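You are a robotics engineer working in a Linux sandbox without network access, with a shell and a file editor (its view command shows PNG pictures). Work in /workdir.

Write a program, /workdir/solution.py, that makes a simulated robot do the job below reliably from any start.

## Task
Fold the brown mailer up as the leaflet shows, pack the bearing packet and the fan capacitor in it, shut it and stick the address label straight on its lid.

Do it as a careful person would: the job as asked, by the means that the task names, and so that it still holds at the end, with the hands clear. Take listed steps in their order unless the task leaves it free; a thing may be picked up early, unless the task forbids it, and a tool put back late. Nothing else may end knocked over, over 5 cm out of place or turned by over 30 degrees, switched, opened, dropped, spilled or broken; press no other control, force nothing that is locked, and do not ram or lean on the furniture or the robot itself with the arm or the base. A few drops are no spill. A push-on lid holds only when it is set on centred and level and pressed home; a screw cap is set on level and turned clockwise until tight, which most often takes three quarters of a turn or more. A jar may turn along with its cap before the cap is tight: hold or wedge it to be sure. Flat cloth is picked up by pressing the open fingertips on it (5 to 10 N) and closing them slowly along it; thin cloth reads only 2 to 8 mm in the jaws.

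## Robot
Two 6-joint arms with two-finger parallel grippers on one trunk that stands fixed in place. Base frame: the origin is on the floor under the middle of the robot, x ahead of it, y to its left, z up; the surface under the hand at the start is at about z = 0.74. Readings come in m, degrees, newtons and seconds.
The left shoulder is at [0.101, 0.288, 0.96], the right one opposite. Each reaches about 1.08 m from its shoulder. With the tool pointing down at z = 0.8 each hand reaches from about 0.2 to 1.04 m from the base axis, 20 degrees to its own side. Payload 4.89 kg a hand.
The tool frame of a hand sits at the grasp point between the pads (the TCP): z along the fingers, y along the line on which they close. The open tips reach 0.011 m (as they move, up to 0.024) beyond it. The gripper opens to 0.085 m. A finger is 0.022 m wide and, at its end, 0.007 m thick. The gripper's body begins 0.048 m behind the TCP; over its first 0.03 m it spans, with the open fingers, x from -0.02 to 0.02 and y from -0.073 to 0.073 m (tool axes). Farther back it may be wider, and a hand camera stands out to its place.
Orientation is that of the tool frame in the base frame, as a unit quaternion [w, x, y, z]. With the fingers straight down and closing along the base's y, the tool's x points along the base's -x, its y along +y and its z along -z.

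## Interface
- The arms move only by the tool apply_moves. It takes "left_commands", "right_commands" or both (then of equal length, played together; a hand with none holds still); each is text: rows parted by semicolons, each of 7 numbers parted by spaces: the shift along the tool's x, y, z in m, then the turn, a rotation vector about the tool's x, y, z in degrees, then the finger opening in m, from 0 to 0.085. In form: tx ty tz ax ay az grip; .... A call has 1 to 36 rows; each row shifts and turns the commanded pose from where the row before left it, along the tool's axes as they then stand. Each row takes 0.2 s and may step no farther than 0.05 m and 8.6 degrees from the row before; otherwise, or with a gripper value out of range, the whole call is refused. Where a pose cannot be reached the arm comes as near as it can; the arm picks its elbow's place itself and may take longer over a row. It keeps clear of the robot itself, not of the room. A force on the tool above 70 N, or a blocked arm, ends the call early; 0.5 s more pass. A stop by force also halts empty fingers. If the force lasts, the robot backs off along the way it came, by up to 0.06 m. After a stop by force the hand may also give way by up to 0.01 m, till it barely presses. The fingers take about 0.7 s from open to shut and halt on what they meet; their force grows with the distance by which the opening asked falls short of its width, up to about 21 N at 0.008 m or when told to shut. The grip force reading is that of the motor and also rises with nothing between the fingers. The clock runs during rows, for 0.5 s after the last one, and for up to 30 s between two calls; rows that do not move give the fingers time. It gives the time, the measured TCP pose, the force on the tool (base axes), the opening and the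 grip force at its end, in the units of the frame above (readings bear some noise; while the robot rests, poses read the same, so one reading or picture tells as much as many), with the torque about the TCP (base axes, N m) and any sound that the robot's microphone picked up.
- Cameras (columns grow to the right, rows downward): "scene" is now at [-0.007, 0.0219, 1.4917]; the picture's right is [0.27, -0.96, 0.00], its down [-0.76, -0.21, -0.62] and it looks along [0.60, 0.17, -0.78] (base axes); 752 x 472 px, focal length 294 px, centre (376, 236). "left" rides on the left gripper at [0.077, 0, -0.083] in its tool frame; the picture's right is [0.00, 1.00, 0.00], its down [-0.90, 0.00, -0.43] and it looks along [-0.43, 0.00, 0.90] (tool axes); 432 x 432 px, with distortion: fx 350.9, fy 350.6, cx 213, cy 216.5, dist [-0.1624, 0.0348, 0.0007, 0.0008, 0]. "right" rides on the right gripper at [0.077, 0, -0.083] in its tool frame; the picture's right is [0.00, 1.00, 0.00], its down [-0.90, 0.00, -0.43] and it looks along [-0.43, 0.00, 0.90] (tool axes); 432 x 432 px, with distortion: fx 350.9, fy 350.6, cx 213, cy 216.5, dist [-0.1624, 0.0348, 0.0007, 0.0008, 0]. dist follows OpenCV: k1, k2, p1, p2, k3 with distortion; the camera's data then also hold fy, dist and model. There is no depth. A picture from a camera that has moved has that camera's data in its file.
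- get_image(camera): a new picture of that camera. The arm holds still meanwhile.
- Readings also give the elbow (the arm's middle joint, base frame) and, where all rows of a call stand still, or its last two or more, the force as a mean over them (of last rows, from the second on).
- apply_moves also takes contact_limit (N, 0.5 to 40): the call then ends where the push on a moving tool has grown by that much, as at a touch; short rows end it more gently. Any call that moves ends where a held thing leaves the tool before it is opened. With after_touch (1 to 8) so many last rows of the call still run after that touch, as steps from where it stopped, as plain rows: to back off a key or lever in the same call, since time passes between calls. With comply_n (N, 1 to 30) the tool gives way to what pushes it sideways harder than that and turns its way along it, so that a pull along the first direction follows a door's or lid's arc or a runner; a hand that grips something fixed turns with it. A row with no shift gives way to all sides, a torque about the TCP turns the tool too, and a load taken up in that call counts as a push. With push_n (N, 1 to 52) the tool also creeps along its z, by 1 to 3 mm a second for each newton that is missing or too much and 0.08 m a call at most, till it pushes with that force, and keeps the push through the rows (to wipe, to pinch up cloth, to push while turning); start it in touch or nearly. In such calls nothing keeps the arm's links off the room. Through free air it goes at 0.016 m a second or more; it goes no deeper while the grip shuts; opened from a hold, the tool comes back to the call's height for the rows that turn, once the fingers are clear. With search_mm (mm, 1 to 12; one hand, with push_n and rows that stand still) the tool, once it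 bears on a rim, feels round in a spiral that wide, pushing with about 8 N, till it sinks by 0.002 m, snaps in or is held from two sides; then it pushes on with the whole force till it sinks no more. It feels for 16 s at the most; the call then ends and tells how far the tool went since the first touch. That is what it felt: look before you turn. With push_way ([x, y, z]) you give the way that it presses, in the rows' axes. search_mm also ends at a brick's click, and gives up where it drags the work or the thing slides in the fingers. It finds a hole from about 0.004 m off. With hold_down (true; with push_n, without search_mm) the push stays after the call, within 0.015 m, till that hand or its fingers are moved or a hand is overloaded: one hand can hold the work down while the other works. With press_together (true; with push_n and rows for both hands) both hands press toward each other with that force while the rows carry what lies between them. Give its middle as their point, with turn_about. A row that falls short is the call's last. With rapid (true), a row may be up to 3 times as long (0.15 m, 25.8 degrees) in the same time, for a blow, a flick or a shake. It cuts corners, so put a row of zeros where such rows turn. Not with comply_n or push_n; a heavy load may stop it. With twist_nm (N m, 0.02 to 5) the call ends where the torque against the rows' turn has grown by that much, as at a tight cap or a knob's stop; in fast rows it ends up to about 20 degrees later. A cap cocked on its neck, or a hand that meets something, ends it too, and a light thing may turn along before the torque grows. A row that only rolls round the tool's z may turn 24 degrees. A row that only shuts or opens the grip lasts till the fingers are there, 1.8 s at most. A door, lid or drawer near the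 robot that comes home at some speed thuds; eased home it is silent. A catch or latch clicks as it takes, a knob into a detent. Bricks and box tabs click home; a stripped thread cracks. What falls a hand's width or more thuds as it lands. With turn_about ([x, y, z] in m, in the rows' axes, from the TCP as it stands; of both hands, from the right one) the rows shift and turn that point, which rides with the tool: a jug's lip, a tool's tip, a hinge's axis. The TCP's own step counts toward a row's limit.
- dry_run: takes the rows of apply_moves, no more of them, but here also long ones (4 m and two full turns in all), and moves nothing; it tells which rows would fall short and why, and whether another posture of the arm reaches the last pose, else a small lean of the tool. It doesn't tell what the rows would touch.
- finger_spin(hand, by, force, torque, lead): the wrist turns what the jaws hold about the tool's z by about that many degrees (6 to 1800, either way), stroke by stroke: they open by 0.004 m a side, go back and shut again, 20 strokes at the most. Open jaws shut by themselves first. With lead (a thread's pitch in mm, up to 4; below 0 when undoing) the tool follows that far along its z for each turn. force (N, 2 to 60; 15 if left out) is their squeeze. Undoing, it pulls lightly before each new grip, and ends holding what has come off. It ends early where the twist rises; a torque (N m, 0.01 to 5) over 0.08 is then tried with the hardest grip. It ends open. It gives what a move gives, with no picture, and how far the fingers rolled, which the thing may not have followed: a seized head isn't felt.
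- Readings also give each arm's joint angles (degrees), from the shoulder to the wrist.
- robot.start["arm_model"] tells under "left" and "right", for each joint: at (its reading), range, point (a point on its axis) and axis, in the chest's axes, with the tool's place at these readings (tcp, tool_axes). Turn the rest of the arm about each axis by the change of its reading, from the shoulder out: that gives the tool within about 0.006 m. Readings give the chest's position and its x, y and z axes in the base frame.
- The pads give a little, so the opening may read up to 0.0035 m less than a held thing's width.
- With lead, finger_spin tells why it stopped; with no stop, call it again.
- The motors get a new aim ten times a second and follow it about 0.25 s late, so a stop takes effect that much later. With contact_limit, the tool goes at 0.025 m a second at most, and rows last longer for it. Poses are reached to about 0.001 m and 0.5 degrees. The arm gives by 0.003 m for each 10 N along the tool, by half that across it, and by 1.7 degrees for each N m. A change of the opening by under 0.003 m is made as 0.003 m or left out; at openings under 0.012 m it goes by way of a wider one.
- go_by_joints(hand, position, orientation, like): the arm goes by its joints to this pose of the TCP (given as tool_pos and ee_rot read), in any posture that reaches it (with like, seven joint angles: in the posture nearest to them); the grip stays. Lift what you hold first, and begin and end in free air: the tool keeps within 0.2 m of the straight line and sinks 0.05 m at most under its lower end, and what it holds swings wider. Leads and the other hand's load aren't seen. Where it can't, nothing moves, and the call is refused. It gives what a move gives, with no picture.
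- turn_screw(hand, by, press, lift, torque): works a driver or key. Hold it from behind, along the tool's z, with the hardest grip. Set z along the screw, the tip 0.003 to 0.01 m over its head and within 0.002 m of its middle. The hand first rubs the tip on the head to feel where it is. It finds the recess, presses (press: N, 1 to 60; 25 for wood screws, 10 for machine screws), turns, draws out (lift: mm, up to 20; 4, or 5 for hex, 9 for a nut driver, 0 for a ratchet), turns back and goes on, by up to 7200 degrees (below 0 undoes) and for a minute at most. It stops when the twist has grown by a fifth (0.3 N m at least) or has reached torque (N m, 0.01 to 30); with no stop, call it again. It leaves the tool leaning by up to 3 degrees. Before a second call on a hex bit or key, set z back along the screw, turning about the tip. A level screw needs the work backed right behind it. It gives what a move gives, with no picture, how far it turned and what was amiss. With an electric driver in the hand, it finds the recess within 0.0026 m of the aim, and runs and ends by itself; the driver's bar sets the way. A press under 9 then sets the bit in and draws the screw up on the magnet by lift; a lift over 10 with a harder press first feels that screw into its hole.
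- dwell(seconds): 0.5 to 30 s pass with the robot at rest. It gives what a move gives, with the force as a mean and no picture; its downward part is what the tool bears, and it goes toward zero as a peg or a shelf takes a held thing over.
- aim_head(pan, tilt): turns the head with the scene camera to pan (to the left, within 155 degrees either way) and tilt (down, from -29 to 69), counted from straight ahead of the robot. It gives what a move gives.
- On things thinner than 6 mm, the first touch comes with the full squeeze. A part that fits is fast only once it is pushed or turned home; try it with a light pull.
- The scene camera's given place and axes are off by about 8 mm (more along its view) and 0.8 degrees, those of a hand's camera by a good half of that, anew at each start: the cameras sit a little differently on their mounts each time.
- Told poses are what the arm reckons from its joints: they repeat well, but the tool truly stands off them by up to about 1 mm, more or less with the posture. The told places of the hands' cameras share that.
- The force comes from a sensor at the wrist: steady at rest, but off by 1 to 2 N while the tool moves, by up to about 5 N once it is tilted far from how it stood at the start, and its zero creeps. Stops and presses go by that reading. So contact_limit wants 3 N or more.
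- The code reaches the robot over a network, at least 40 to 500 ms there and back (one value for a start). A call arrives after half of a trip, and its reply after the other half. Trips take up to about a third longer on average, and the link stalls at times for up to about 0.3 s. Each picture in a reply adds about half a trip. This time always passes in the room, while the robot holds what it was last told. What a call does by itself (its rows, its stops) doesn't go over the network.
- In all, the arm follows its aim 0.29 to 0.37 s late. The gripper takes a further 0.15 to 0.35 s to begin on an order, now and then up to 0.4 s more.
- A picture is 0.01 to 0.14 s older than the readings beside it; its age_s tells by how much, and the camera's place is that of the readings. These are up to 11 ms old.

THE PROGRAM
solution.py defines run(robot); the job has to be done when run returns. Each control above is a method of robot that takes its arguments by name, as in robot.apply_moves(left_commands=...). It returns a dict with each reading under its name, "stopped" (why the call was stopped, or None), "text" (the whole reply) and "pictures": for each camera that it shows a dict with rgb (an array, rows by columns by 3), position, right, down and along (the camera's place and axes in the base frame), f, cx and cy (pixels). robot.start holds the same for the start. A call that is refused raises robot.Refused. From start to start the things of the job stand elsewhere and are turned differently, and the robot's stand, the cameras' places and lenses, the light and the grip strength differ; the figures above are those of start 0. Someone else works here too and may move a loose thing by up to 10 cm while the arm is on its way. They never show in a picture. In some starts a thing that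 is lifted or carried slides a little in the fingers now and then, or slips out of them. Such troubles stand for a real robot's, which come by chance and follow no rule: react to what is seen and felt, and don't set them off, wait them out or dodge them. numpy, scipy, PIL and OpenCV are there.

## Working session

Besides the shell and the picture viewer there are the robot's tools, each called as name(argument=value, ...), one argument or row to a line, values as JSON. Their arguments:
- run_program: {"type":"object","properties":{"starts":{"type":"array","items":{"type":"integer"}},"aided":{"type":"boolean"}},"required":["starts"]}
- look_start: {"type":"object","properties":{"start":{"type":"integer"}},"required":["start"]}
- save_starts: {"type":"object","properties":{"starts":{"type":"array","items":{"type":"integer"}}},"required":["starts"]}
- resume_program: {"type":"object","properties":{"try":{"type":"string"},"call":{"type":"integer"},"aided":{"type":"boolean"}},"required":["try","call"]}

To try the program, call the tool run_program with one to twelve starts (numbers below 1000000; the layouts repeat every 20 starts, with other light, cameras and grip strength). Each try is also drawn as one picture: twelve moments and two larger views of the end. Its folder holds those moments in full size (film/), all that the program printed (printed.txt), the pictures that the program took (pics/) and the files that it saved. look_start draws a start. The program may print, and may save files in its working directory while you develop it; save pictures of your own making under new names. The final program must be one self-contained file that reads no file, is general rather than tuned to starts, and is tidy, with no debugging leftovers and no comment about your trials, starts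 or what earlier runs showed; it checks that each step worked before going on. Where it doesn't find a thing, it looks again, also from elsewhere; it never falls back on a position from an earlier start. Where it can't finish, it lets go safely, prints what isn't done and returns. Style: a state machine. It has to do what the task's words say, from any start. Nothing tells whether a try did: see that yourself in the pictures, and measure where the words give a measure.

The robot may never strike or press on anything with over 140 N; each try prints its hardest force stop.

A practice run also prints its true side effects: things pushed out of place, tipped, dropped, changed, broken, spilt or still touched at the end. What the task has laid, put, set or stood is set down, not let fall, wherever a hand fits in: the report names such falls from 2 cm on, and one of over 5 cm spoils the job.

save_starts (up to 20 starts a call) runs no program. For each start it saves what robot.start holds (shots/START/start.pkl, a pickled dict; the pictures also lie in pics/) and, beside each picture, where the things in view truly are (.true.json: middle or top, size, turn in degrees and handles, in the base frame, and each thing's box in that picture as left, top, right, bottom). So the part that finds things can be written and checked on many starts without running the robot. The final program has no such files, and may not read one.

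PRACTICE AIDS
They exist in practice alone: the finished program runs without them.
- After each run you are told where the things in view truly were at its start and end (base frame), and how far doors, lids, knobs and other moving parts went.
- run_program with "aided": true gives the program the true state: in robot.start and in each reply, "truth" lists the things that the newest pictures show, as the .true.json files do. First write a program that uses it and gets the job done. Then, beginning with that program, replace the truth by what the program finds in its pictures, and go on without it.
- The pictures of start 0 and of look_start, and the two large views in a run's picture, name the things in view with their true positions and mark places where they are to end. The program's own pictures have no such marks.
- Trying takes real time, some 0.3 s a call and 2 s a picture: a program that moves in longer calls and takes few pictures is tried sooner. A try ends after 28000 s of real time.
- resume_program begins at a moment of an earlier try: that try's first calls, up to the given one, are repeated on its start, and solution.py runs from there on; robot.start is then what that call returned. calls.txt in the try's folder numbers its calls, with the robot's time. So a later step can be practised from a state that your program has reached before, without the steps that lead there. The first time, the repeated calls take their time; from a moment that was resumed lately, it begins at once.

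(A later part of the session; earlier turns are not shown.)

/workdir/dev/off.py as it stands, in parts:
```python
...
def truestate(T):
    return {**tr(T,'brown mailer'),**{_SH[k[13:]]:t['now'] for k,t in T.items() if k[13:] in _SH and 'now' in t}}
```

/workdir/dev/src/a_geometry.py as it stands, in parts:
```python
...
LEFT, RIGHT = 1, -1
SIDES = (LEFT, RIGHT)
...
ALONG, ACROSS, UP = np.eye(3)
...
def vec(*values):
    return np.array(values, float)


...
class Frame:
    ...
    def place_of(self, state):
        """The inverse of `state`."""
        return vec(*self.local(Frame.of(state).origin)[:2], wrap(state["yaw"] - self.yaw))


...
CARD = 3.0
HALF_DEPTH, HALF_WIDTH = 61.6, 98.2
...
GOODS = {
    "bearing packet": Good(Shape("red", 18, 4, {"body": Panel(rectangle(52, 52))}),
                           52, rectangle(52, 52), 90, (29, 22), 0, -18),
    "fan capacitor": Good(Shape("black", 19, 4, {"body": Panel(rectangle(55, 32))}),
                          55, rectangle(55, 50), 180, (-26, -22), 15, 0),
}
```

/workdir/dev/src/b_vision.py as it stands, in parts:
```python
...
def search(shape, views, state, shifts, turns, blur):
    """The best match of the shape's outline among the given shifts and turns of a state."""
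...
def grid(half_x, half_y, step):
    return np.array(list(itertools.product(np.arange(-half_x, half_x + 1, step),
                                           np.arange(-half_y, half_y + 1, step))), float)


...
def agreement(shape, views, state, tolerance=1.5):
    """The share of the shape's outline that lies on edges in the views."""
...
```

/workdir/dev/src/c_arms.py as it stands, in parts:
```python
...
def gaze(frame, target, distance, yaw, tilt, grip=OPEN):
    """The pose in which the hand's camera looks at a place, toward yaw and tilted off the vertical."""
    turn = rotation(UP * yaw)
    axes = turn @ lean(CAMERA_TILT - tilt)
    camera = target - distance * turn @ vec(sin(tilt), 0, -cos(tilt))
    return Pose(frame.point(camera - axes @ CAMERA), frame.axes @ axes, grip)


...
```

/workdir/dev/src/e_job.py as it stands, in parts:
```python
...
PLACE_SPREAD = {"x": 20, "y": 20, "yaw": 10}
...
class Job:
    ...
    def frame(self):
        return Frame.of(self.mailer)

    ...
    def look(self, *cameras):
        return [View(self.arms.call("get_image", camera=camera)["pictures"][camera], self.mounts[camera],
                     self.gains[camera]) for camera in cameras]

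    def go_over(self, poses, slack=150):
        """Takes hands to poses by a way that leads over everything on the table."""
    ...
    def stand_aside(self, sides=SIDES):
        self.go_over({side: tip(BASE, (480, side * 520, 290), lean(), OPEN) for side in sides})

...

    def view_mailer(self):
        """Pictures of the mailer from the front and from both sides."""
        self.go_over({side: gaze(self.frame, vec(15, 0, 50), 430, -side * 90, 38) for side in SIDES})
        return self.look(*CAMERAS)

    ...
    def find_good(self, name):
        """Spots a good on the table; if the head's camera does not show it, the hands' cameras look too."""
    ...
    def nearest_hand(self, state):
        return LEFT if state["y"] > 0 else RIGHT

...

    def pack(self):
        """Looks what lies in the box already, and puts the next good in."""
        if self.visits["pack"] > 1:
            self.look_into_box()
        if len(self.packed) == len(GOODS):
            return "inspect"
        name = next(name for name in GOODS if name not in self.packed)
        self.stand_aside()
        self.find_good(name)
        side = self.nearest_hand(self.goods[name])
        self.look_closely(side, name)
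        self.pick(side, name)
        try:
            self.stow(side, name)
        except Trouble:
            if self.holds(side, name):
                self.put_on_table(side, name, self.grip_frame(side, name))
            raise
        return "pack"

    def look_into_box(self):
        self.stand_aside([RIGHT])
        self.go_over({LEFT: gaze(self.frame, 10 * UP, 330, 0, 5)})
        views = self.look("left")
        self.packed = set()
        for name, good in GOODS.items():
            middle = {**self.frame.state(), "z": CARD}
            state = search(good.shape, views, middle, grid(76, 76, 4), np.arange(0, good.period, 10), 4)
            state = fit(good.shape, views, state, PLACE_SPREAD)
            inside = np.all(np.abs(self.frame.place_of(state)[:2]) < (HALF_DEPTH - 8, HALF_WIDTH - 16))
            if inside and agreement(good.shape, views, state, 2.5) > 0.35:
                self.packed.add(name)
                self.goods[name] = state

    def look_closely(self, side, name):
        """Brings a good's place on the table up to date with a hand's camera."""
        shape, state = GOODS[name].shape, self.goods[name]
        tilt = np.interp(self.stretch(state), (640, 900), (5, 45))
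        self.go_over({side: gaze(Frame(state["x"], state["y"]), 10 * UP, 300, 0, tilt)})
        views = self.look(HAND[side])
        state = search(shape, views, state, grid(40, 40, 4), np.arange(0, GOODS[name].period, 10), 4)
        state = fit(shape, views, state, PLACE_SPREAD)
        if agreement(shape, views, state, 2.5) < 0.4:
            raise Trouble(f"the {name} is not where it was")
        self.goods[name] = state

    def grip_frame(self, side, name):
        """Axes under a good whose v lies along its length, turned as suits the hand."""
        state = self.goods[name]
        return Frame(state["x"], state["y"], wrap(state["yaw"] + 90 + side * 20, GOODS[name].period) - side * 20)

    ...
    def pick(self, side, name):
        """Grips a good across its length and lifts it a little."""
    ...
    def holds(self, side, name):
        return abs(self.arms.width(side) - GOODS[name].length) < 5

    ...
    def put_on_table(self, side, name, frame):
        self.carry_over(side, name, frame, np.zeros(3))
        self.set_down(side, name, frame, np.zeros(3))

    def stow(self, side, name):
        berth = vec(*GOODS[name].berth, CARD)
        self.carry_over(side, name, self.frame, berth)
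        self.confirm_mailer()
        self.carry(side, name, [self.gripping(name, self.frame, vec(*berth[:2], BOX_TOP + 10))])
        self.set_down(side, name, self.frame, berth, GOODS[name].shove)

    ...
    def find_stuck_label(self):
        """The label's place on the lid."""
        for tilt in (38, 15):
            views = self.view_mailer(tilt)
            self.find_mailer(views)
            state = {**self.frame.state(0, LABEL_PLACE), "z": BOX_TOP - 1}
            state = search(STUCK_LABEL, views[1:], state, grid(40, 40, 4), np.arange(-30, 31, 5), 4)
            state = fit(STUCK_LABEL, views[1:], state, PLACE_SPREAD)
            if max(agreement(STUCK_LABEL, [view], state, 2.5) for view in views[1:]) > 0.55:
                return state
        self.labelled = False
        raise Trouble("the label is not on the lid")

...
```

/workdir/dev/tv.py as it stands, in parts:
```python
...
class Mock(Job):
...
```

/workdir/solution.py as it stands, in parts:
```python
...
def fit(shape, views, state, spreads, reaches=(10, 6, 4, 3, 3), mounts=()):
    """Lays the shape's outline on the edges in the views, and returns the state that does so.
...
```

```bash
cd /workdir; cat dev/src/b_vision.py; cat dev/r; cat dev/tv.py
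```

```text
# ---------------------------------------------------------------- vision

CARD_COLOUR = vec(145, 123, 87)
Colour = namedtuple("Colour", "contrast inside outside")
Outline = namedtuple("Outline", "owners points pixels normals")


class View:
    """One picture, freed of its distortion and its colour cast.

    `mount` holds the camera's shift and turn off its told place, and last the pixels by
    which its blur widens the card. `gain` holds a factor for each colour.
    """

    def __init__(self, picture, mount, gain):
        self.mount = mount
        self.origin = 1000 * np.array(picture["position"], float)
        self.axes = np.array([picture["right"], picture["down"], picture["along"]], float)
        self.focal = vec(picture["f"], picture.get("fy", picture["f"]))
        self.centre = vec(picture["cx"], picture["cy"])
        self.rgb = np.asarray(picture["rgb"] * gain, np.float32)
        if "dist" in picture:
            self.undistort(np.array(picture["dist"], float))
        self.size = np.array(self.rgb.shape[1::-1])

    def undistort(self, coefficients, border=30):
        def matrix():
            return np.array([[self.focal[0], 0, self.centre[0]], [0, self.focal[1], self.centre[1]], [0, 0, 1]])

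        before = matrix()
        self.centre = self.centre + border
        size = tuple(length + 2 * border for length in self.rgb.shape[1::-1])
        maps = cv2.initUndistortRectifyMap(before, coefficients, None, matrix(), size, cv2.CV_32FC1)
        self.rgb = cv2.remap(self.rgb, *maps, cv2.INTER_LINEAR)

    def project(self, points):
        seen = ((points - self.origin) @ self.axes.T - self.mount[:3]) @ rotation(self.mount[3:6])
        return self.centre + self.focal * seen[..., :2] / np.maximum(seen[..., 2:], 1)

    @staticmethod
    def sample(image, pixels):
        pixels = np.clip(pixels, -1e4, 1e4).astype(np.float32)
        return cv2.remap(image.astype(np.float32, copy=False), pixels[..., 0], pixels[..., 1], cv2.INTER_LINEAR)

    @cached_property
    def colours(self):
        """For each colour: a picture that steps down at a thing's edge, and what counts as in and out."""
        smooth = cv2.GaussianBlur(self.rgb, (0, 0), 0.8)
        red, green, blue = np.moveaxis(smooth + 8, -1, 0)
        warmth, blueness, redness = np.log(red / blue), np.log(blue / green), np.log(red / green)
        bluish = (warmth < -0.25) & (blueness > 0.07)
        if bluish.sum() < 500:
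            bluish = warmth <= np.percentile(warmth, 2)
        table_warmth, table_blueness, level = (np.median(part[bluish]) for part in (warmth, blueness, blue))
        brightness, whiteness = np.maximum(red, blue) / level, np.minimum(red, blue) / level
        brown = warmth - (table_warmth + 0.6) / 2
        cool = (brown < -0.12) & (brightness > 0.2)
        greenish = (redness < -0.05) & (brightness > 0.2)
        table = (brown < -0.25) & (blueness > table_blueness - 0.14) & (brightness > 0.25)
        card = (brown > 0.17) & (redness < 0.45) & (brightness > 0.25)
        ground = (warmth < -0.1) & (blueness > 0) & (brightness > 0.25) | (warmth > 0.33) & (redness < 0.5)
        white = (whiteness > 0.65) & (np.abs(warmth - 0.07) < 0.24)
        tint = (blue - green) / (level * (1 - np.exp(-table_blueness)))

        def printed(mask, around):
            """The colour of a thing whose print leaves gaps in it."""
            mask = cv2.morphologyEx(mask.astype(np.uint8), cv2.MORPH_CLOSE, np.ones((7, 7), np.uint8))
            return Colour(cv2.GaussianBlur(mask.astype(np.float32), (0, 0), 1), mask > 0, around & (mask == 0))

        return {
            "table": Colour(tint / 2, table & (tint > 0.55), ~card & (tint < 0.55)),
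            "ground": Colour(tint / 2, table & (warmth < table_warmth + 0.25), ~table),
            "card": Colour((red - np.exp(table_warmth) * blue) / level, card & ~greenish, cool | greenish),
            "red": printed((redness > 0.45) & (red - green > 0.3 * level), ground),
            "black": printed((brightness < 0.55) & (warmth > 0.8 * table_warmth) & (warmth < 0.2), ground),
            "white": Colour(whiteness, white, ~white & (cool | (brightness < 0.5)) & ~card),
            "white on card": printed(white, ground),
        }

    def silhouette(self, shape, state):
        mask = np.zeros(self.rgb.shape[:2], np.uint8)
        for corners, axes, shift in zip(shape.corners, *shape.places(state)):
            pixels = np.clip(self.project(corners @ axes.T + shift), -1e4, 1e4)
            cv2.fillConvexPoly(mask, cv2.convexHull(np.round(16 * pixels).astype(np.int32)), 1, shift=4)
        return mask

    def outline(self, shape, state, margin=2.5):
        """The points of the shape that lie on its outline in this picture, with their outward normals."""
        mask = self.silhouette(shape, state)

        def pixels_of(points):
            return self.project(shape.place(state, shape.owners, points))

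        middle = pixels_of(shape.points)
        heading = pixels_of(shape.points + shape.headings) - middle
        normals = heading[:, ::-1] * (1, -1) / (np.linalg.norm(heading, axis=1, keepdims=True) + 1e-9)
        half = UP * shape.thickness / 2
        upward = np.where(np.sum((pixels_of(shape.points + half) - middle) * normals, axis=1) > 0, 1, -1)
        parts = []
        for sign in (1, -1):
            points = shape.points + sign * upward[:, None] * half
            pixels = pixels_of(points)
            across = pixels[:, None] + vec(-1, margin, 2 * margin)[:, None] * sign * normals[:, None]
            covered = self.sample(mask, across)
            keep = (covered[:, 0] > 0.5) & (covered[:, 1:].max(axis=1) < 0.5)
            keep &= np.all((pixels > 6) & (pixels < self.size - 6), axis=1)
            keep &= self.sample(self.rgb[..., 2], across).min(axis=1) > 0
            parts.append((shape.owners[keep], points[keep], pixels[keep], sign * normals[keep]))
        return Outline(*(np.concatenate(column) for column in zip(*parts)))

    def edges(self, colour, pixels, normals, reach):
        """How far out along each normal the colour ends; nan where it does not."""
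        if not len(pixels):
            return np.zeros(0)
        offsets = np.arange(-reach - 2.5, reach + 2.6, 0.5)
        across = pixels[:, None] + offsets[:, None] * normals[:, None]
        contrast, inside, outside = (self.sample(image, across) for image in self.colours[colour])
        step = contrast[:, 3:-7] - contrast[:, 7:-3]
        offsets = offsets[5:-5]
        before, peak, after = step[:, :-2], step[:, 1:-1], step[:, 2:]
        valid = (inside[:, 1:-11] > 0.4) & (outside[:, 11:-1] > 0.4)
        valid &= (peak >= before) & (peak > after) & (peak > 0.05)
        score = valid * peak / (1 + (2 * offsets[1:-1] / reach) ** 2)
        best = np.arange(len(score)), score.argmax(axis=1)
        bend = np.minimum(before[best] - 2 * peak[best] + after[best], -1e-6)
        found = offsets[1:-1][best[1]] + 0.25 * (before[best] - after[best]) / bend
        return np.where(valid[best], found, np.nan)


def search(shape, views, state, shifts, turns, blur):
    """The best match of the shape's outline among the given shifts and turns of a state."""
    scores = np.zeros((len(turns), len(shifts)))
    moves = np.column_stack([shifts, np.zeros(len(shifts))])[:, None]
    for view, (index, turn) in itertools.product(views, enumerate(turns)):
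        turned = {**state, "yaw": state["yaw"] + turn}
        outline = view.outline(shape, turned)
        if not len(outline.pixels):
            continue
        pick = slice(None, None, len(outline.pixels) // 100 + 1)
        points = shape.place(turned, outline.owners[pick], outline.points[pick])
        outward = outline.normals[pick] @ view.axes[:2]
        rays = points - view.origin
        if shape.thickness < blur and np.ptp(points[:, 2]) < blur:
            outward = outward - rays * outward[:, 2:] / rays[:, 2:]
        outward *= blur / np.linalg.norm(outward, axis=1, keepdims=True)
        _, inside, outside = view.colours[shape.colour]
        inner, outer = (view.project(points + sign * outward + moves) for sign in (-1, 1))
        scores[index] += np.mean(view.sample(inside, inner) * view.sample(outside, outer), axis=1)
    turn, shift = np.unravel_index(scores.argmax(), scores.shape)
    return {**state, "x": state["x"] + shifts[shift][0], "y": state["y"] + shifts[shift][1],
            "yaw": wrap(state["yaw"] + turns[turn])}


def spot(shape, views, table):
    """The state of the patch on the table that is most like a small shape, or None if there is none."""
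    cell = 4.0
    u, v = np.meshgrid(np.arange(-40, 620, cell), np.arange(-800, 800, cell), indexing="ij")
    points = table.point(np.stack([u, v, np.full_like(u, shape.thickness / 2)], axis=-1))
    corner = np.abs(shape.corners[0][0, :2])
    radii = cell * np.hypot(*np.mgrid[-25:26, -25:26])
    core = radii <= corner.min()
    ring = np.abs(radii - np.linalg.norm(corner) - 16) < 7
    scores = []
    for view in views:
        inside, outside = (cv2.filter2D(view.sample(image, view.project(points)), -1, kernel / kernel.sum())
                           for image, kernel in zip(view.colours[shape.colour][1:], (core, ring)))
        scores.append(inside * outside ** 4 * (u > 0))
    scores = np.array(scores)
    if scores.max() < 0.12:
        return None
    best = np.unravel_index(scores.argmax(), scores.shape)
    state = table.state(u[best[1:]], v[best[1:]])
    return search(shape, [views[best[0]]], state, grid(12, 12, 3), np.arange(0, 180, 10), 5)


def grid(half_x, half_y, step):
    return np.array(list(itertools.product(np.arange(-half_x, half_x + 1, step),
                                           np.arange(-half_y, half_y + 1, step))), float)


def fit(shape, views, state, spreads, reaches=(10, 6, 4, 3, 3), mounts=()):
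    """Lays the shape's outline on the edges in the views, and returns the state that does so.

    `spreads` tells which values of the state are free and how far they may be off.
    `mounts` lists cameras' mounts, each with such spreads; they are corrected in place.
    """
    state = dict(state)
    slots = [(state, name, spread) for name, spread in spreads.items()]
    slots += [(mount, index, spread) for mount, errors in mounts for index, spread in enumerate(errors)]
    for name in spreads:
        state.setdefault(name, 0.0)
    prior = np.array([holder[key] for holder, key, _ in slots], float)
    scale = np.array([spread for _, _, spread in slots], float)
    for reach in reaches:
        matches = []
        for view in views:
            outline = view.outline(shape, state)
            found = view.edges(shape.colour, outline.pixels, outline.normals, reach)
            keep = ~np.isnan(found)
            matches.append((view, Outline(*(column[keep] for column in outline)), found[keep]))

        def misses():
            return np.concatenate([
                np.sum((view.project(shape.place(state, outline.owners, outline.points)) - outline.pixels)
                       * outline.normals, axis=1) + view.mount[6] * (shape is MAILER) - found
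                for view, outline, found in matches])

        miss = misses()
        slopes = np.zeros((len(miss), len(slots)))
        for column, (holder, key, _) in enumerate(slots):
            holder[key] += 0.01
            slopes[:, column] = (misses() - miss) / 0.01
            holder[key] -= 0.01
        strayed = np.array([holder[key] for holder, key, _ in slots]) - prior
        change = np.zeros(len(slots))
        for width in (reach / 2, reach / 3, reach / 4, reach / 4):
            weighted = slopes.T / (1 + ((miss + slopes @ change) / width) ** 2) ** 2 / 4
            change = -np.linalg.solve(weighted @ slopes + np.diag(scale ** -2), weighted @ miss + strayed / scale ** 2)
        for (holder, key, _), amount in zip(slots, change):
            holder[key] += amount
    return state


def agreement(shape, views, state, tolerance=1.5):
    """The share of the shape's outline that lies on edges in the views."""
    hits = []
    for view in views:
        outline = view.outline(shape, state)
        hits.extend(np.abs(view.edges(shape.colour, outline.pixels, outline.normals, 3)) < tolerance)
    return sum(hits) / max(len(hits), 20)


def coverage(shape, views, state):
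    """How many more pixels within the shape's outline have its colour than have not."""
    return sum(np.sum(2 * view.colours[shape.colour].inside[view.silhouette(shape, state) > 0] - 1) for view in views)


def colour_gain(views, blank):
    """The factors that give the flat blank its true colour in these views."""
    pixels = np.vstack([view.rgb[(view.silhouette(MAILER, blank) > 0) & view.colours["card"].inside] for view in views])
    return CARD_COLOUR / np.median(pixels, axis=0) if len(pixels) > 200 else np.ones(3)
#!/bin/bash
# r [run]: one-screen verdict of each start
R=${1:-$(ls /workdir/runs | tail -1 | cut -d_ -f1)}
for d in $(ls -d /workdir/runs/${R}*); do echo "== $(basename $d)"; grep -E 'TROUBLE|SEEN stuck|SHORT' $d/log.txt | cut -c1-170 | sed 's/ [lr]:.*SHORT/ SHORT/' | uniq | head -${N:-7}; grep STOP $d/log.txt | grep -v -E 'left the to|changed by as' | cut -c1-200|head -3; grep STATE $d/log.txt | awk '{print $2}' | grep -v inspect | uniq -c | awk '$1>1{printf "%s x%s, ",$2,$1}'; grep END $d/log.txt | sed 's/{.*} troubles//' ; done
"""offline check of the detectors on the pictures of aided runs: tv.py what run..."""
exec(open('/workdir/dev/off.py').read())
class Mock(Job):
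    def __init__(s,views):
        s.views=views;s.goods={};s.packed=set();s.shoulders={1:vec(101,288,960),-1:vec(101,-288,960)};s.pressed_home=False
    def look(s,*c): return s.views
    def go_over(s,*a,**k): pass
    def stand_aside(s,*a): pass
    def view_mailer(s): return s.views
    def find_mailer(s,v): pass
def runs(pats): return [os.path.basename(d) for p in pats for d in sorted(glob.glob(f'/workdir/runs/{p}*'))]
def e3(st,t,per): return '%.0f,%.0f,%.0f'%(st['x']-t['x'],st['y']-t['y'],wrap(st['yaw']-t['yaw'],per))
if __name__=='__main__':
  what=sys.argv[1];rng=np.random.default_rng(0)
  for run in runs(sys.argv[2:]):
    out=[]
    if what=='close':
        for v in load(run,fn_=('look_closely',)):
            ns=[n for n in GOODS if n in v.T]
            n=min(ns,key=lambda n:np.linalg.norm(v.project(vec(*v.T[n]['centre'])*1000)-v.centre));t=tr(v.T,n)
            if np.linalg.norm(v.project(vec(*v.T[n]['centre'])*1000)-v.centre)>80: continue
            j=Mock([v]);j.goods[n]={'x':t['x']+rng.normal()*8,'y':t['y']+rng.normal()*8,'yaw':rng.uniform(0,180)}
            try: j.look_closely(1,n);out.append(f"{n[:3]} {e3(j.goods[n],t,GOODS[n].period)} a{agreement(GOODS[n].shape,[v],j.goods[n],2.5):.2f}")
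            except Trouble: out.append(f'{n[:3]} {v.file} FAIL')
    if what=='box':
        for v in load(run,fn_=('look_into_box',)):
            j=Mock([v]);j.mailer=truestate(v.T);j.look_into_box();o=v.file
            for n in GOODS:
                t=tr(v.T,n);ins=np.abs(j.frame.place_of(t)[:2]).max()<70
                if ins!=(n in j.packed): o+=f' {n[:3]} WRONG'
                elif ins: o+=f" {n[:3]} {e3(j.goods[n],t,GOODS[n].period)} a{agreement(GOODS[n].shape,[v],j.goods[n],2.5):.2f}"
            out.append(o)
    if what=='stuck':
        vs=load(run,fn_=('view_mailer',))
        for k in range(0,len(vs),3):
            v=vs[k+2];t=tr(v.T,'address label');m=truestate(v.T);t['yaw']+=90
            if np.hypot(t['x']-m['x'],t['y']-m['y'])>60: continue
            j=Mock(vs[k:k+3]);j.mailer=m
            try: st=j.find_stuck_label();out.append(e3(st,t,180)+' a%.2f,%.2f'%tuple(agreement(STUCK_LABEL,[w],st,2.5) for w in vs[k+1:k+3]))
            except Trouble: out.append(f'{v.file} FAIL')
    if what=='label':
        for v in load(run,fn_=('look_for_label',)):
            if 'address label' not in v.T: continue
            t=tr(v.T,'address label');t['yaw']+=90;j=Mock([v]);seen=np.linalg.norm(v.project(vec(*v.T['address label']['centre'])*1000)-v.centre)
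            if seen>150: continue
            ok=j.look_for_label({'x':t['x']+rng.normal()*30,'y':t['y']+rng.normal()*30,'yaw':0})
            out.append(e3(j.label,t,180)+' a%.2f'%agreement(LABEL,[v],j.label,2) if ok else f'{v.file} FAIL')
    if what=='held':
        for v in load(run,fn_=('look_at_held_label',)):
            frame=Frame.of(tr(v.T,'brown mailer'));pinch=vec(-15,LABEL_PLACE,130)
            hanging = {**frame.state(*pinch[:2]), "z": pinch[2], "pitch": LABEL_DROOP}
            st = search(HELD_LABEL, [v], hanging, grid(20, 20, 4), (0,), 4)
            st = fit(HELD_LABEL, [v], st, {"x": 10, "y": 10, "pitch": 5, "label": 10}, (20, 12, 8, 5, 4, 3))
            out.append(v.file+' %.1f,%.1f'%tuple(frame.place_of(st)[:2]-pinch[:2])+' p%.0f l%.1f a%.2f'%(st['pitch'],st['label'],agreement(HELD_LABEL,[v],st,2.5)))
    if what=='spot':
        for v in load(run,fn_=('find_good','survey_site')):
            if v.name!='scene': continue
            m=truestate(v.T);k=int(run.split('start')[1])%20
            table=Frame([400,450,350,450,550,500,350,550,500,550,550,450,400,500,450,500,550,400,450,450][k],0,0)
            for n in GOODS:
                if n not in v.T: continue
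                t=tr(v.T,n);st=spot(GOODS[n].shape,[v],table);ins=np.abs(Frame.of(m).place_of(t)[:2]).max()<70
                d=st and np.hypot(st['x']-t['x'],st['y']-t['y'])
                out.append('' if ins else f'{n[0]}:{v.file}none' if st is None else f'{d:.0f}' if d<20 else f'{n[0]}:{v.file}FAR')
    if out: print(run,' | '.join(o for o in out if o))
```

```bash
cd /workdir; python3 - <<'E'
p='dev/src/e_job.py';s=open(p).read()
s=s.replace('''    def view_mailer(self):
        """Pictures of the mailer from the front and from both sides."""
        self.go_over({side: gaze(self.frame, vec(15, 0, 50), 430, -side * 90, 38) for side in SIDES})''','''    def view_mailer(self, tilt=38):
        """Pictures of the mailer from the front and from both sides."""
        self.go_over({side: gaze(self.frame, vec(15, 0, 50), 430, -side * 90, tilt) for side in SIDES})''')
s=s.replace("for tilt in (38, 15):","for tilt in (38, 48):")
a=s.index("    def pack(self):");b=s.index("    def look_closely(")
s=s[:a]+'''    def pack(self):
        """Looks what lies in the box already, and puts the next good in."""
        if self.visits["pack"] > 1:
            self.look_into_box()
        if len(self.packed) == len(GOODS):
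            return "inspect"
        name = next(name for name in GOODS if name not in self.packed)
        self.stand_aside()
        self.find_good(name)
        if self.is_in_box(self.goods[name]):
            self.packed.add(name)
            return "pack"
        side = self.nearest_hand(self.goods[name])
        self.look_closely(side, name)
        self.pick(side, name)
        try:
            self.stow(side, name)
        except Trouble:
            if self.holds(side, name):
                self.put_on_table(side, name, self.grip_frame(side, name))
            raise
        return "pack"

    def is_in_box(self, state):
        return np.all(np.abs(self.frame.place_of(state)[:2]) < (HALF_DEPTH - 8, HALF_WIDTH - 16))

    def look_into_box(self):
        """Notes the goods that lie in the box. It looks from more sides while one that was put in is missing."""
        self.stand_aside([RIGHT])
        for yaw, tilt in ((0, 5), (-90, 15), (45, 12)):
            self.go_over({LEFT: gaze(self.frame, 10 * UP, 330, yaw, tilt)})
            views = self.look("left")
            for name in GOODS.keys() - self.packed:
                shape, turns = GOODS[name].shape, np.arange(0, GOODS[name].period, 10)
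                state = search(shape, views, {**self.frame.state(), "z": CARD}, grid(76, 76, 4), turns, 4)
                state = fit(shape, views, state, PLACE_SPREAD)
                if self.is_in_box(state) and agreement(shape, views, state, 2.5) > 0.35:
                    self.packed.add(name)
                    self.goods[name] = state
            if not any(self.is_in_box(self.goods[name]) for name in GOODS.keys() - self.packed):
                return

'''+s[b:]
open(p,'w').write(s)
p='dev/tv.py';s=open(p).read()
s=s.replace("def view_mailer(s):","def view_mailer(s,*a):").replace("j=Mock([v]);j.mailer=truestate(v.T);j.look_into_box()","j=Mock([v]);j.mailer=truestate(v.T);j.goods={n:dict(x=0,y=0,yaw=0) for n in GOODS};j.look_into_box()")
open(p,'w').write(s)
E
dev/mk; dev/tva "box stuck" 069 | cut -c1-250; grep -l "not in the fingers" runs/*/log.txt
```

```text
--- box
069_10 p0234 bea 0,-1,-0 a1.00 | p0260 bea -1,-0,0 a0.85 fan 2,-1,-1 a0.84
069_11 p0234 bea 0,-2,0 a1.00 | p0260 bea -0,-1,-1 a0.96 fan -4,-1,1 a0.84
069_12 p0270 bea -0,-2,0 a1.00 | p0296 bea -0,-1,0 a0.96 fan -4,-2,-0 a0.98
069_13 p0250 bea 1,-0,-1 a0.96 | p0276 bea 1,-1,-1 a0.79 fan 4,-1,2 a0.91
069_14 p0288 bea 1,-1,-1 a0.90 | p0306 bea 1,-2,0 a0.92 | p0332 bea 0,-1,-0 a0.85 fan -4,-1,1 a0.89
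069_8 p0263 bea -0,-2,0 a1.00 | p0289 bea 0,-1,0 a1.00 fan -4,-1,-0 a0.82 | p0303 bea 0,-1,0 a1.00 fan -4,-2,0 a0.77
--- stuck
069_10 -0,-1,0 a0.91,1.00 | -1,-1,1 a0.89,1.00 | -1,-0,0 a1.00,1.00
069_11 0,-0,0 a0.95,1.00 | 1,-1,-0 a0.81,1.00 | 1,-1,0 a0.93,1.00
069_12 0,-0,-0 a1.00,1.00 | 0,0,-0 a1.00,1.00 | -0,1,-0 a1.00,0.88
069_13 1,0,1 a1.00,0.99 | 1,0,1 a1.00,0.99 | 0,0,1 a1.00,0.99
069_14 1,0,0 a0.89,1.00 | 1,-0,1 a0.78,1.00 | 1,0,0 a0.88,1.00
069_8 0,-0,1 a0.92,1.00 | 0,1,0 a1.00,0.91 | 0,0,0 a1.00,0.91 | 0,-0,1 a0.95,1.00 | -0,1,0 a1.00,0.93 | 0,-0,1 a0.97,1.00 | 0,1,0 a1.00,0.89
runs/054_start0/log.txt
```

run_program(
  starts=[15,16,17,18,19,1],
  aided=true,
)

```text
start 15: the program ran to its end; ended at 771 s after 375 calls; force stops 1, the hardest at 70 N; side effects: none; picture: runs/070_start15/film.png
truly, at the start (base frame, m): brown mailer middle [0.631, 0.03, 0.741], turned -115.0 degrees; bearing packet middle [0.618, 0.33, 0.749], turned -152.0 degrees; brown mailer inside top [0.634, 0.028, 0.743], turned -115.0 degrees; fan capacitor middle [0.727, 0.376, 0.749], turned 120.0 degrees; address label middle [0.748, -0.281, 0.81], turned -81.0 degrees; brown mailer right back ear middle [0.662, -0.12, 0.741], turned to 0.0 degrees (shut 90.0, open 0.0); brown mailer right inner wall middle [0.546, -0.15, 0.741], turned to 0.0 degrees (shut 90.0, open 0.0); label feeder middle [0.803, -0.272, 0.792], turned -81.0 degrees; brown mailer right wall top middle [0.561, -0.119, 0.741], turned to 0.0 degrees (shut 90.0, open 0.0); brown mailer right lid wing middle [0.752, -0.149, 0.741], turned to 0.0 degrees (shut 90.0, open 0.0); brown mailer right outer wall middle [0.576, -0.088, 0.741], turned to 0.0 degrees (shut 90.0, open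 0.0); brown mailer left inner wall middle [0.715, 0.21, 0.741], turned to 0.0 degrees (shut 90.0, open 0.0); brown mailer right front ear middle [0.496, -0.042, 0.741], turned to -0.0 degrees (shut 90.0, open 0.0); brown mailer back wall middle [0.715, -0.009, 0.741], turned to -0.0 degrees (shut 90.0, open 0.0); brown mailer lid middle [0.798, -0.048, 0.741], turned to -0.0 degrees (shut 90.0, open 0.0); brown mailer left wall top middle [0.701, 0.179, 0.741], turned to 0.0 degrees (shut 90.0, open 0.0)
truly, at the end (base frame, m): address label middle [0.592, 0.066, 0.804], turned -90.0 degrees; brown mailer left wall top middle [0.591, 0.183, 0.805], turned to 81.9 degrees (shut 90.0, open 0.0); brown mailer left outer wall middle [0.591, 0.186, 0.773], turned to 89.6 degrees (shut 90.0, open 0.0); brown mailer left inner wall middle [0.591, 0.179, 0.774], turned to 97.4 degrees (shut 90.0, open 0.0); brown mailer left lid wing middle [0.592, 0.175, 0.779], turned to 89.0 degrees (shut 90.0, open 0.0)
truly, parts that move: brown mailer right back ear turns from 90 (shut) to 0 (open) degrees: 0 at the start, -30 to 145.5 on the way, 89.6 at the end; brown mailer right inner wall turns from 90 (shut) to 0 (open) degrees: 0 at the start, 0 to 99.6 on the way, 96.1 at the end; brown mailer right wall top turns from 90 (shut) to 0 (open) degrees: 0 at the start, 0 to 99.7 on the way, 83.2 at the end; brown mailer right lid wing turns from 90 (shut) to 0 (open) degrees: 0 at the start, 0 to 96.3 on the way, 89 at the end; brown mailer right outer wall turns from 90 (shut) to 0 (open) degrees: 0 at the start, -0.2 to 90.4 on the way, 89.6 at the end; brown mailer left inner wall turns from 90 (shut) to 0 (open) degrees: 0 at the start, 0 to 101.4 on the way, 97.4 at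 the end; brown mailer right front ear turns from 90 (shut) to 0 (open) degrees: -0 at the start, -33.6 to 144.1 on the way, 89.5 at the end; brown mailer back wall turns from 90 (shut) to 0 (open) degrees: -0 at the start, -0.6 to 148.7 on the way, 91 at the end

start 16: the program ran to its end; ended at 818 s after 397 calls; force stops 0; side effects: none; picture: runs/070_start16/film.png
truly, at the start (base frame, m): brown mailer middle [0.718, -0.102, 0.741], turned -97.0 degrees; bearing packet middle [0.605, 0.19, 0.749], turned -152.0 degrees; brown mailer inside top [0.722, -0.102, 0.743], turned -97.0 degrees; fan capacitor middle [0.733, 0.326, 0.749], turned 32.0 degrees; address label middle [0.766, -0.416, 0.81], turned -67.0 degrees; brown mailer right front ear middle [0.613, -0.213, 0.741], turned to -0.0 degrees (shut 90.0, open 0.0); brown mailer right wall top middle [0.699, -0.265, 0.741], turned to 0.0 degrees (shut 90.0, open 0.0); brown mailer right outer wall middle [0.703, -0.231, 0.741], turned to 0.0 degrees (shut 90.0, open 0.0); brown mailer right inner wall middle [0.695, -0.299, 0.741], turned to 0.0 degrees (shut 90.0, open 0.0); brown mailer front wall middle [0.626, -0.091, 0.741], turned to 0.0 degrees (shut 90.0, open 0.0); brown mailer left front ear middle [0.641, 0.031, 0.741], turned to -0.0 degrees (shut 90.0, open 0.0); brown mailer left inner wall middle [0.741, 0.096, 0.741], turned to 0.0 degrees (shut 90.0, open 0.0); brown mailer left wall top middle [0.737, 0.062, 0.741], turned to 0.0 degrees (shut 90.0, open 0.0); brown mailer left outer wall middle [0.733, 0.028, 0.741], turned to 0.0 degrees (shut 90.0, open 0.0); brown mailer right back ear middle [0.795, -0.234, 0.741], turned to 0.0 degrees (shut 90.0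, open 0.0); label feeder middle [0.816, -0.395, 0.792], turned -67.0 degrees
truly, at the end (base frame, m): address label middle [0.633, 0.066, 0.804], turned -89.0 degrees; brown mailer left wall top middle [0.639, 0.184, 0.805], turned to 82.0 degrees (shut 90.0, open 0.0)
truly, parts that move: brown mailer right front ear turns from 90 (shut) to 0 (open) degrees: -0 at the start, -32.9 to 144.2 on the way, 89.5 at the end; brown mailer right wall top turns from 90 (shut) to 0 (open) degrees: 0 at the start, 0 to 98.8 on the way, 82.4 at the end; brown mailer right outer wall turns from 90 (shut) to 0 (open) degrees: 0 at the start, -0.2 to 90 on the way, 89.6 at the end; brown mailer right inner wall turns from 90 (shut) to 0 (open) degrees: 0 at the start, -0.1 to 99.8 on the way, 97 at the end; brown mailer front wall turns from 90 (shut) to 0 (open) degrees: 0 at the start, -1.6 to 148.1 on the way, 89.3 at the end; brown mailer left front ear turns from 90 (shut) to 0 (open) degrees: -0 at the start, -32.9 to 143.7 on the way, 89.5 at the end; brown mailer left inner wall turns from 90 (shut) to 0 (open) degrees: 0 at the start, 0 to 100.5 on the way, 97.3 at the end; brown mailer left wall top turns from 90 (shut) to 0 (open) degrees: 0 at the start, 0 to 95 on the way, 82 at the end

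start 17: the program ran to its end; ended at 826 s after 383 calls; force stops 0; side effects: none; picture: runs/070_start17/film.png
truly, at the start (base frame, m): brown mailer middle [0.611, 0.143, 0.741], turned -161.0 degrees; bearing packet middle [0.751, 0.313, 0.749], turned -2.0 degrees; brown mailer inside top [0.612, 0.139, 0.743], turned -161.0 degrees; fan capacitor middle [0.623, 0.372, 0.749], turned 75.0 degrees; address label middle [0.72, -0.216, 0.81], turned -121.0 degrees; brown mailer right lid wing middle [0.568, -0.069, 0.741], turned to 0.0 degrees (shut 90.0, open 0.0); brown mailer right back ear middle [0.526, 0.016, 0.741], turned to 0.0 degrees (shut 90.0, open 0.0); brown mailer lid middle [0.672, -0.031, 0.741], turned to -0.0 degrees (shut 90.0, open 0.0); brown mailer tuck flap middle [0.701, -0.114, 0.741], turned to -0.0 degrees (shut 90.0, open 0.0); brown mailer back wall middle [0.642, 0.055, 0.741], turned to -0.0 degrees (shut 90.0, open 0.0); brown mailer front wall middle [0.58, 0.23, 0.741], turned to 0.0 degrees (shut 90.0, open 0.0); brown mailer right outer wall middle [0.488, 0.1, 0.741], turned to 0.0 degrees (shut 90.0, open 0.0); brown mailer right wall top middle [0.455, 0.088, 0.741], turned to 0.0 degrees (shut 90.0, open 0.0); brown mailer right inner wall middle [0.423, 0.077, 0.741], turned to 0.0 degrees (shut 90.0, open 0.0); label feeder middle [0.767, -0.244, 0.792], turned -121.0 degrees; brown mailer left front ear middle [0.695, 0.27, 0.741], turned to -0.0 degrees (shut 90.0, open 0.0)
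truly, at the end (base frame, m): address label middle [0.552, 0.069, 0.804], turned -90.0 degrees; brown mailer left wall top middle [0.553, 0.187, 0.805], turned to 83.0 degrees (shut 90.0, open 0.0); brown mailer left outer wall middle [0.553, 0.19, 0.773], turned to 89.6 degrees (shut 90.0, open 0.0); brown mailer left inner wall middle [0.553, 0.183, 0.774], turned to 96.3 degrees (shut 90.0, open 0.0); brown mailer left lid wing middle [0.554, 0.179, 0.779], turned to 89.0 degrees (shut 90.0, open 0.0)
truly, parts that move: brown mailer right lid wing turns from 90 (shut) to 0 (open) degrees: 0 at the start, 0 to 95.3 on the way, 89 at the end; brown mailer right back ear turns from 90 (shut) to 0 (open) degrees: 0 at the start, -30.8 to 146.3 on the way, 89.6 at the end; brown mailer lid turns from 90 (shut) to 0 (open) degrees: -0 at the start, -0 to 91.2 on the way, 91.2 at the end; brown mailer tuck flap turns from 90 (shut) to 0 (open) degrees: -0 at the start, -0 to 106.6 on the way, 88.4 at the end; brown mailer back wall turns from 90 (shut) to 0 (open) degrees: -0 at the start, -0.5 to 148.9 on the way, 91 at the end; brown mailer front wall turns from 90 (shut) to 0 (open) degrees: 0 at the start, -2.4 to 150.4 on the way, 89.3 at the end; brown mailer right outer wall turns from 90 (shut) to 0 (open) degrees: 0 at the start, -0.2 to 90.4 on the way, 89.6 at the end; brown mailer right wall top turns from 90 (shut) to 0 (open) degrees: 0 at the start, 0 to 99.4 on the way, 81.9 at the end

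start 18: the program ran to its end; ended at 567 s after 236 calls; force stops 5, the hardest at 70 N; side effects: none; picture: runs/070_start18/film.png
truly, at the start (base frame, m): brown mailer middle [0.614, 0.072, 0.741], turned -123.0 degrees; bearing packet middle [0.538, 0.375, 0.749], turned 17.0 degrees; brown mailer inside top [0.617, 0.069, 0.743], turned -123.0 degrees; fan capacitor middle [0.644, 0.333, 0.749], turned -66.0 degrees; address label middle [0.789, -0.25, 0.81], turned -100.0 degrees; brown mailer right wall top middle [0.524, -0.067, 0.741], turned to 0.0 degrees (shut 90.0, open 0.0); brown mailer right outer wall middle [0.543, -0.038, 0.741], turned to 0.0 degrees (shut 90.0, open 0.0); brown mailer right inner wall middle [0.505, -0.096, 0.741], turned to 0.0 degrees (shut 90.0, open 0.0); brown mailer right back ear middle [0.624, -0.081, 0.741], turned to 0.0 degrees (shut 90.0, open 0.0); brown mailer right front ear middle [0.47, 0.019, 0.741], turned to -0.0 degrees (shut 90.0, open 0.0); brown mailer right lid wing middle [0.709, -0.122, 0.741], turned to 0.0 degrees (shut 90.0, open 0.0); brown mailer back wall middle [0.692, 0.021, 0.741], turned to -0.0 degrees (shut 90.0, open 0.0); brown mailer front wall middle [0.536, 0.122, 0.741], turned to 0.0 degrees (shut 90.0, open 0.0); brown mailer lid middle [0.768, -0.029, 0.741], turned to -0.0 degrees (shut 90.0, open 0.0); brown mailer left front ear middle [0.603, 0.224, 0.741], turned to -0.0 degrees (shut 90.0, open 0.0); brown mailer tuck flap middle [0.842, -0.076, 0.741], turned to -0.0 degrees (shut 90.0, open 0.0)
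truly, at the end (base frame, m): brown mailer middle [0.479, 0.02, 0.741], turned -89.0 degrees; bearing packet middle [0.538, 0.375, 0.749], turned 17.0 degrees; brown mailer inside top [0.483, 0.02, 0.743], turned -89.0 degrees; fan capacitor middle [0.644, 0.333, 0.749], turned -66.0 degrees; address label middle [0.789, -0.25, 0.81], turned -100.0 degrees; brown mailer left lid wing middle [0.54, 0.131, 0.865], turned to 7.5 degrees (shut 90.0, open 0.0)
truly, parts that move: brown mailer right wall top turns from 90 (shut) to 0 (open) degrees: 0 at the start, 0 to 1.6 on the way, 0.6 at the end; brown mailer right outer wall turns from 90 (shut) to 0 (open) degrees: 0 at the start, -0.2 to 1 on the way, 0 at the end; brown mailer right inner wall turns from 90 (shut) to 0 (open) degrees: 0 at the start, 0 to 1 on the way, 0.6 at the end; brown mailer right back ear turns from 90 (shut) to 0 (open) degrees: 0 at the start, -28.7 to 145.5 on the way, 84.4 at the end; brown mailer right front ear turns from 90 (shut) to 0 (open) degrees: -0 at the start, -38.3 to 142.7 on the way, 82.7 at the end; brown mailer right lid wing turns from 90 (shut) to 0 (open) degrees: 0 at the start, 0 to 0 on the way, 0 at the end; brown mailer back wall turns from 90 (shut) to 0 (open) degrees: -0 at the start, -0.5 to 148.3 on the way, 88.2 at the end; brown mailer front wall turns from 90 (shut) to 0 (open) degrees: 0 at the start, -1.6 to 149.4 on the way, 88.2 at the end
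fold_side_wall: stopped in row 11 (right hand): the force on the tool passed its limit at 70 N (the readings are from after the stop); the commanded pose is now the measured one
fold_side_wall: stopped in row 11 (right hand): the force on the tool passed its limit at 70 N (the readings are from after the stop); the commanded pose is now the measured one
fold_side_wall: stopped in row 11 (right hand): the force on the tool passed its limit at 70 N (the readings are from after the stop); the commanded pose is now the measured one
fold_side_wall: stopped in row 11 (right hand): the force on the tool passed its limit at 70 N (the readings are from after the stop); the commanded pose is now the measured one
fold_side_wall: stopped in row 11 (right hand): the force on the tool passed its limit at 70 N (the readings are from after the stop); the commanded pose is now the measured one
Gave up at 'fold_side_wall'. Not done: folding, packing the bearing packet, packing the fan capacitor, shutting, labelling.

start 19: the program ran to its end; ended at 715 s after 339 calls; force stops 0; side effects: none; picture: runs/070_start19/film.png
truly, at the start (base frame, m): brown mailer middle [0.581, 0.209, 0.741], turned -78.0 degrees; bearing packet middle [0.721, 0.434, 0.749], turned 15.0 degrees; brown mailer inside top [0.585, 0.209, 0.743], turned -78.0 degrees; fan capacitor middle [0.624, 0.496, 0.749], turned 103.0 degrees; address label middle [0.598, -0.19, 0.81], turned -113.0 degrees; brown mailer left inner wall middle [0.54, 0.403, 0.741], turned to 0.0 degrees (shut 90.0, open 0.0); brown mailer left wall top middle [0.547, 0.37, 0.741], turned to 0.0 degrees (shut 90.0, open 0.0); brown mailer left outer wall middle [0.554, 0.336, 0.741], turned to 0.0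 degrees (shut 90.0, open 0.0); brown mailer left front ear middle [0.466, 0.309, 0.741], turned to -0.0 degrees (shut 90.0, open 0.0); brown mailer right inner wall middle [0.622, 0.014, 0.741], turned to 0.0 degrees (shut 90.0, open 0.0); brown mailer right wall top middle [0.615, 0.047, 0.741], turned to 0.0 degrees (shut 90.0, open 0.0); brown mailer right front ear middle [0.517, 0.07, 0.741], turned to -0.0 degrees (shut 90.0, open 0.0); brown mailer left back ear middle [0.645, 0.347, 0.741], turned to 0.0 degrees (shut 90.0, open 0.0); brown mailer right outer wall middle [0.608, 0.081, 0.741], turned to 0.0 degrees (shut 90.0, open 0.0); label feeder middle [0.648, -0.211, 0.792], turned -113.0 degrees; brown mailer right back ear middle [0.696, 0.108, 0.741], turned to 0.0 degrees (shut 90.0, open 0.0)
truly, at the end (base frame, m): brown mailer middle [0.681, 0.087, 0.741], turned -97.0 degrees; bearing packet middle [0.703, 0.108, 0.752], turned -6.0 degrees; brown mailer inside top [0.685, 0.086, 0.743], turned -97.0 degrees; fan capacitor middle [0.639, 0.069, 0.752], turned 83.0 degrees; address label middle [0.598, -0.19, 0.81], turned -113.0 degrees; label feeder middle [0.648, -0.211, 0.792], turned -113.0 degrees
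truly, parts that move: brown mailer left inner wall turns from 90 (shut) to 0 (open) degrees: 0 at the start, 0 to 100.5 on the way, 96.6 at the end; brown mailer left wall top turns from 90 (shut) to 0 (open) degrees: 0 at the start, 0 to 97.7 on the way, 82.6 at the end; brown mailer left outer wall turns from 90 (shut) to 0 (open) degrees: 0 at the start, 0 to 90.4 on the way, 89.6 at the end; brown mailer left front ear turns from 90 (shut) to 0 (open) degrees: -0 at the start, -34.9 to 144 on the way, 89.5 at the end; brown mailer right inner wall turns from 90 (shut) to 0 (open) degrees: 0 at the start, 0 to 100.6 on the way, 97.4 at the end; brown mailer right wall top turns from 90 (shut) to 0 (open) degrees: 0 at the start, 0 to 98.5 on the way, 81.9 at the end; brown mailer right front ear turns from 90 (shut) to 0 (open) degrees: -0 at the start, -34.9 to 143.2 on the way, 89.5 at the end; brown mailer left back ear turns from 90 (shut) to 0 (open) degrees: 0 at the start, -35.5 to 143.4 on the way, 89.6 at the end
fold_wings: the wings are not in the fingers
fold_wings: the wings are not in the fingers
fold_wings: the wings are not in the fingers
fold_wings: the wings are not in the fingers
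fold_wings: the wings are not in the fingers
Gave up at 'fold_wings'. Not done: shutting, labelling.

start 1: the program ran to its end; ended at 848 s after 421 calls; force stops 0; side effects: none; picture: runs/070_start1/film.png
truly, at the start (base frame, m): brown mailer middle [0.728, 0.023, 0.741], turned 26.0 degrees; bearing packet middle [0.544, 0.485, 0.749], turned 132.0 degrees; brown mailer inside top [0.727, 0.027, 0.743], turned 26.0 degrees; fan capacitor middle [0.737, 0.407, 0.749], turned -172.0 degrees; address label middle [0.585, -0.279, 0.81], turned -124.0 degrees; brown mailer left front ear middle [0.659, -0.113, 0.741], turned to -0.0 degrees (shut 90.0, open 0.0); brown mailer tuck flap middle [0.608, 0.267, 0.741], turned to -0.0 degrees (shut 90.0, open 0.0); brown mailer left wall top middle [0.581, -0.05, 0.741], turned to 0.0 degrees (shut 90.0, open 0.0); brown mailer left outer wall middle [0.612, -0.034, 0.741], turned to 0.0 degrees (shut 90.0, open 0.0); brown mailer left inner wall middle [0.55, -0.065, 0.741], turned to 0.0 degrees (shut 90.0, open 0.0); label feeder middle [0.63, -0.31, 0.792], turned -124.0 degrees; brown mailer front wall middle [0.77, -0.06, 0.741], turned to 0.0 degrees (shut 90.0, open 0.0); brown mailer left back ear middle [0.578, 0.051, 0.741], turned to 0.0 degrees (shut 90.0, open 0.0); brown mailer lid middle [0.647, 0.189, 0.741], turned to -0.0 degrees (shut 90.0, open 0.0); brown mailer right lid wing middle [0.745, 0.239, 0.741], turned to 0.0 degrees (shut 90.0, open 0.0); brown mailer back wall middle [0.687, 0.107, 0.741], turned to -0.0 degrees (shut 90.0, open 0.0)
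truly, at the end (base frame, m): address label middle [0.546, 0.068, 0.804], turned -89.0 degrees; label feeder middle [0.63, -0.31, 0.792], turned -124.0 degrees; brown mailer left wall top middle [0.547, 0.183, 0.805], turned to 83.0 degrees (shut 90.0, open 0.0); brown mailer left outer wall middle [0.547, 0.186, 0.773], turned to 89.6 degrees (shut 90.0, open 0.0); brown mailer left inner wall middle [0.548, 0.179, 0.774], turned to 96.4 degrees (shut 90.0, open 0.0); brown mailer left lid wing middle [0.548, 0.175, 0.779], turned to 89.0 degrees (shut 90.0, open 0.0)
truly, parts that move: brown mailer left front ear turns from 90 (shut) to 0 (open) degrees: -0 at the start, -35.1 to 144.2 on the way, 89.5 at the end; brown mailer tuck flap turns from 90 (shut) to 0 (open) degrees: -0 at the start, -0 to 108.7 on the way, 88.4 at the end; brown mailer left wall top turns from 90 (shut) to 0 (open) degrees: 0 at the start, -0.1 to 98.1 on the way, 83 at the end; brown mailer left outer wall turns from 90 (shut) to 0 (open) degrees: 0 at the start, 0 to 90.3 on the way, 89.6 at the end; brown mailer left inner wall turns from 90 (shut) to 0 (open) degrees: 0 at the start, -0.1 to 99.9 on the way, 96.4 at the end; brown mailer front wall turns from 90 (shut) to 0 (open) degrees: 0 at the start, -0.8 to 148.6 on the way, 89.3 at the end; brown mailer left back ear turns from 90 (shut) to 0 (open) degrees: 0 at the start, -36.4 to 143.6 on the way, 89.6 at the end; brown mailer lid turns from 90 (shut) to 0 (open) degrees: -0 at the start, -0 to 91.2 on the way, 91.2 at the end
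```

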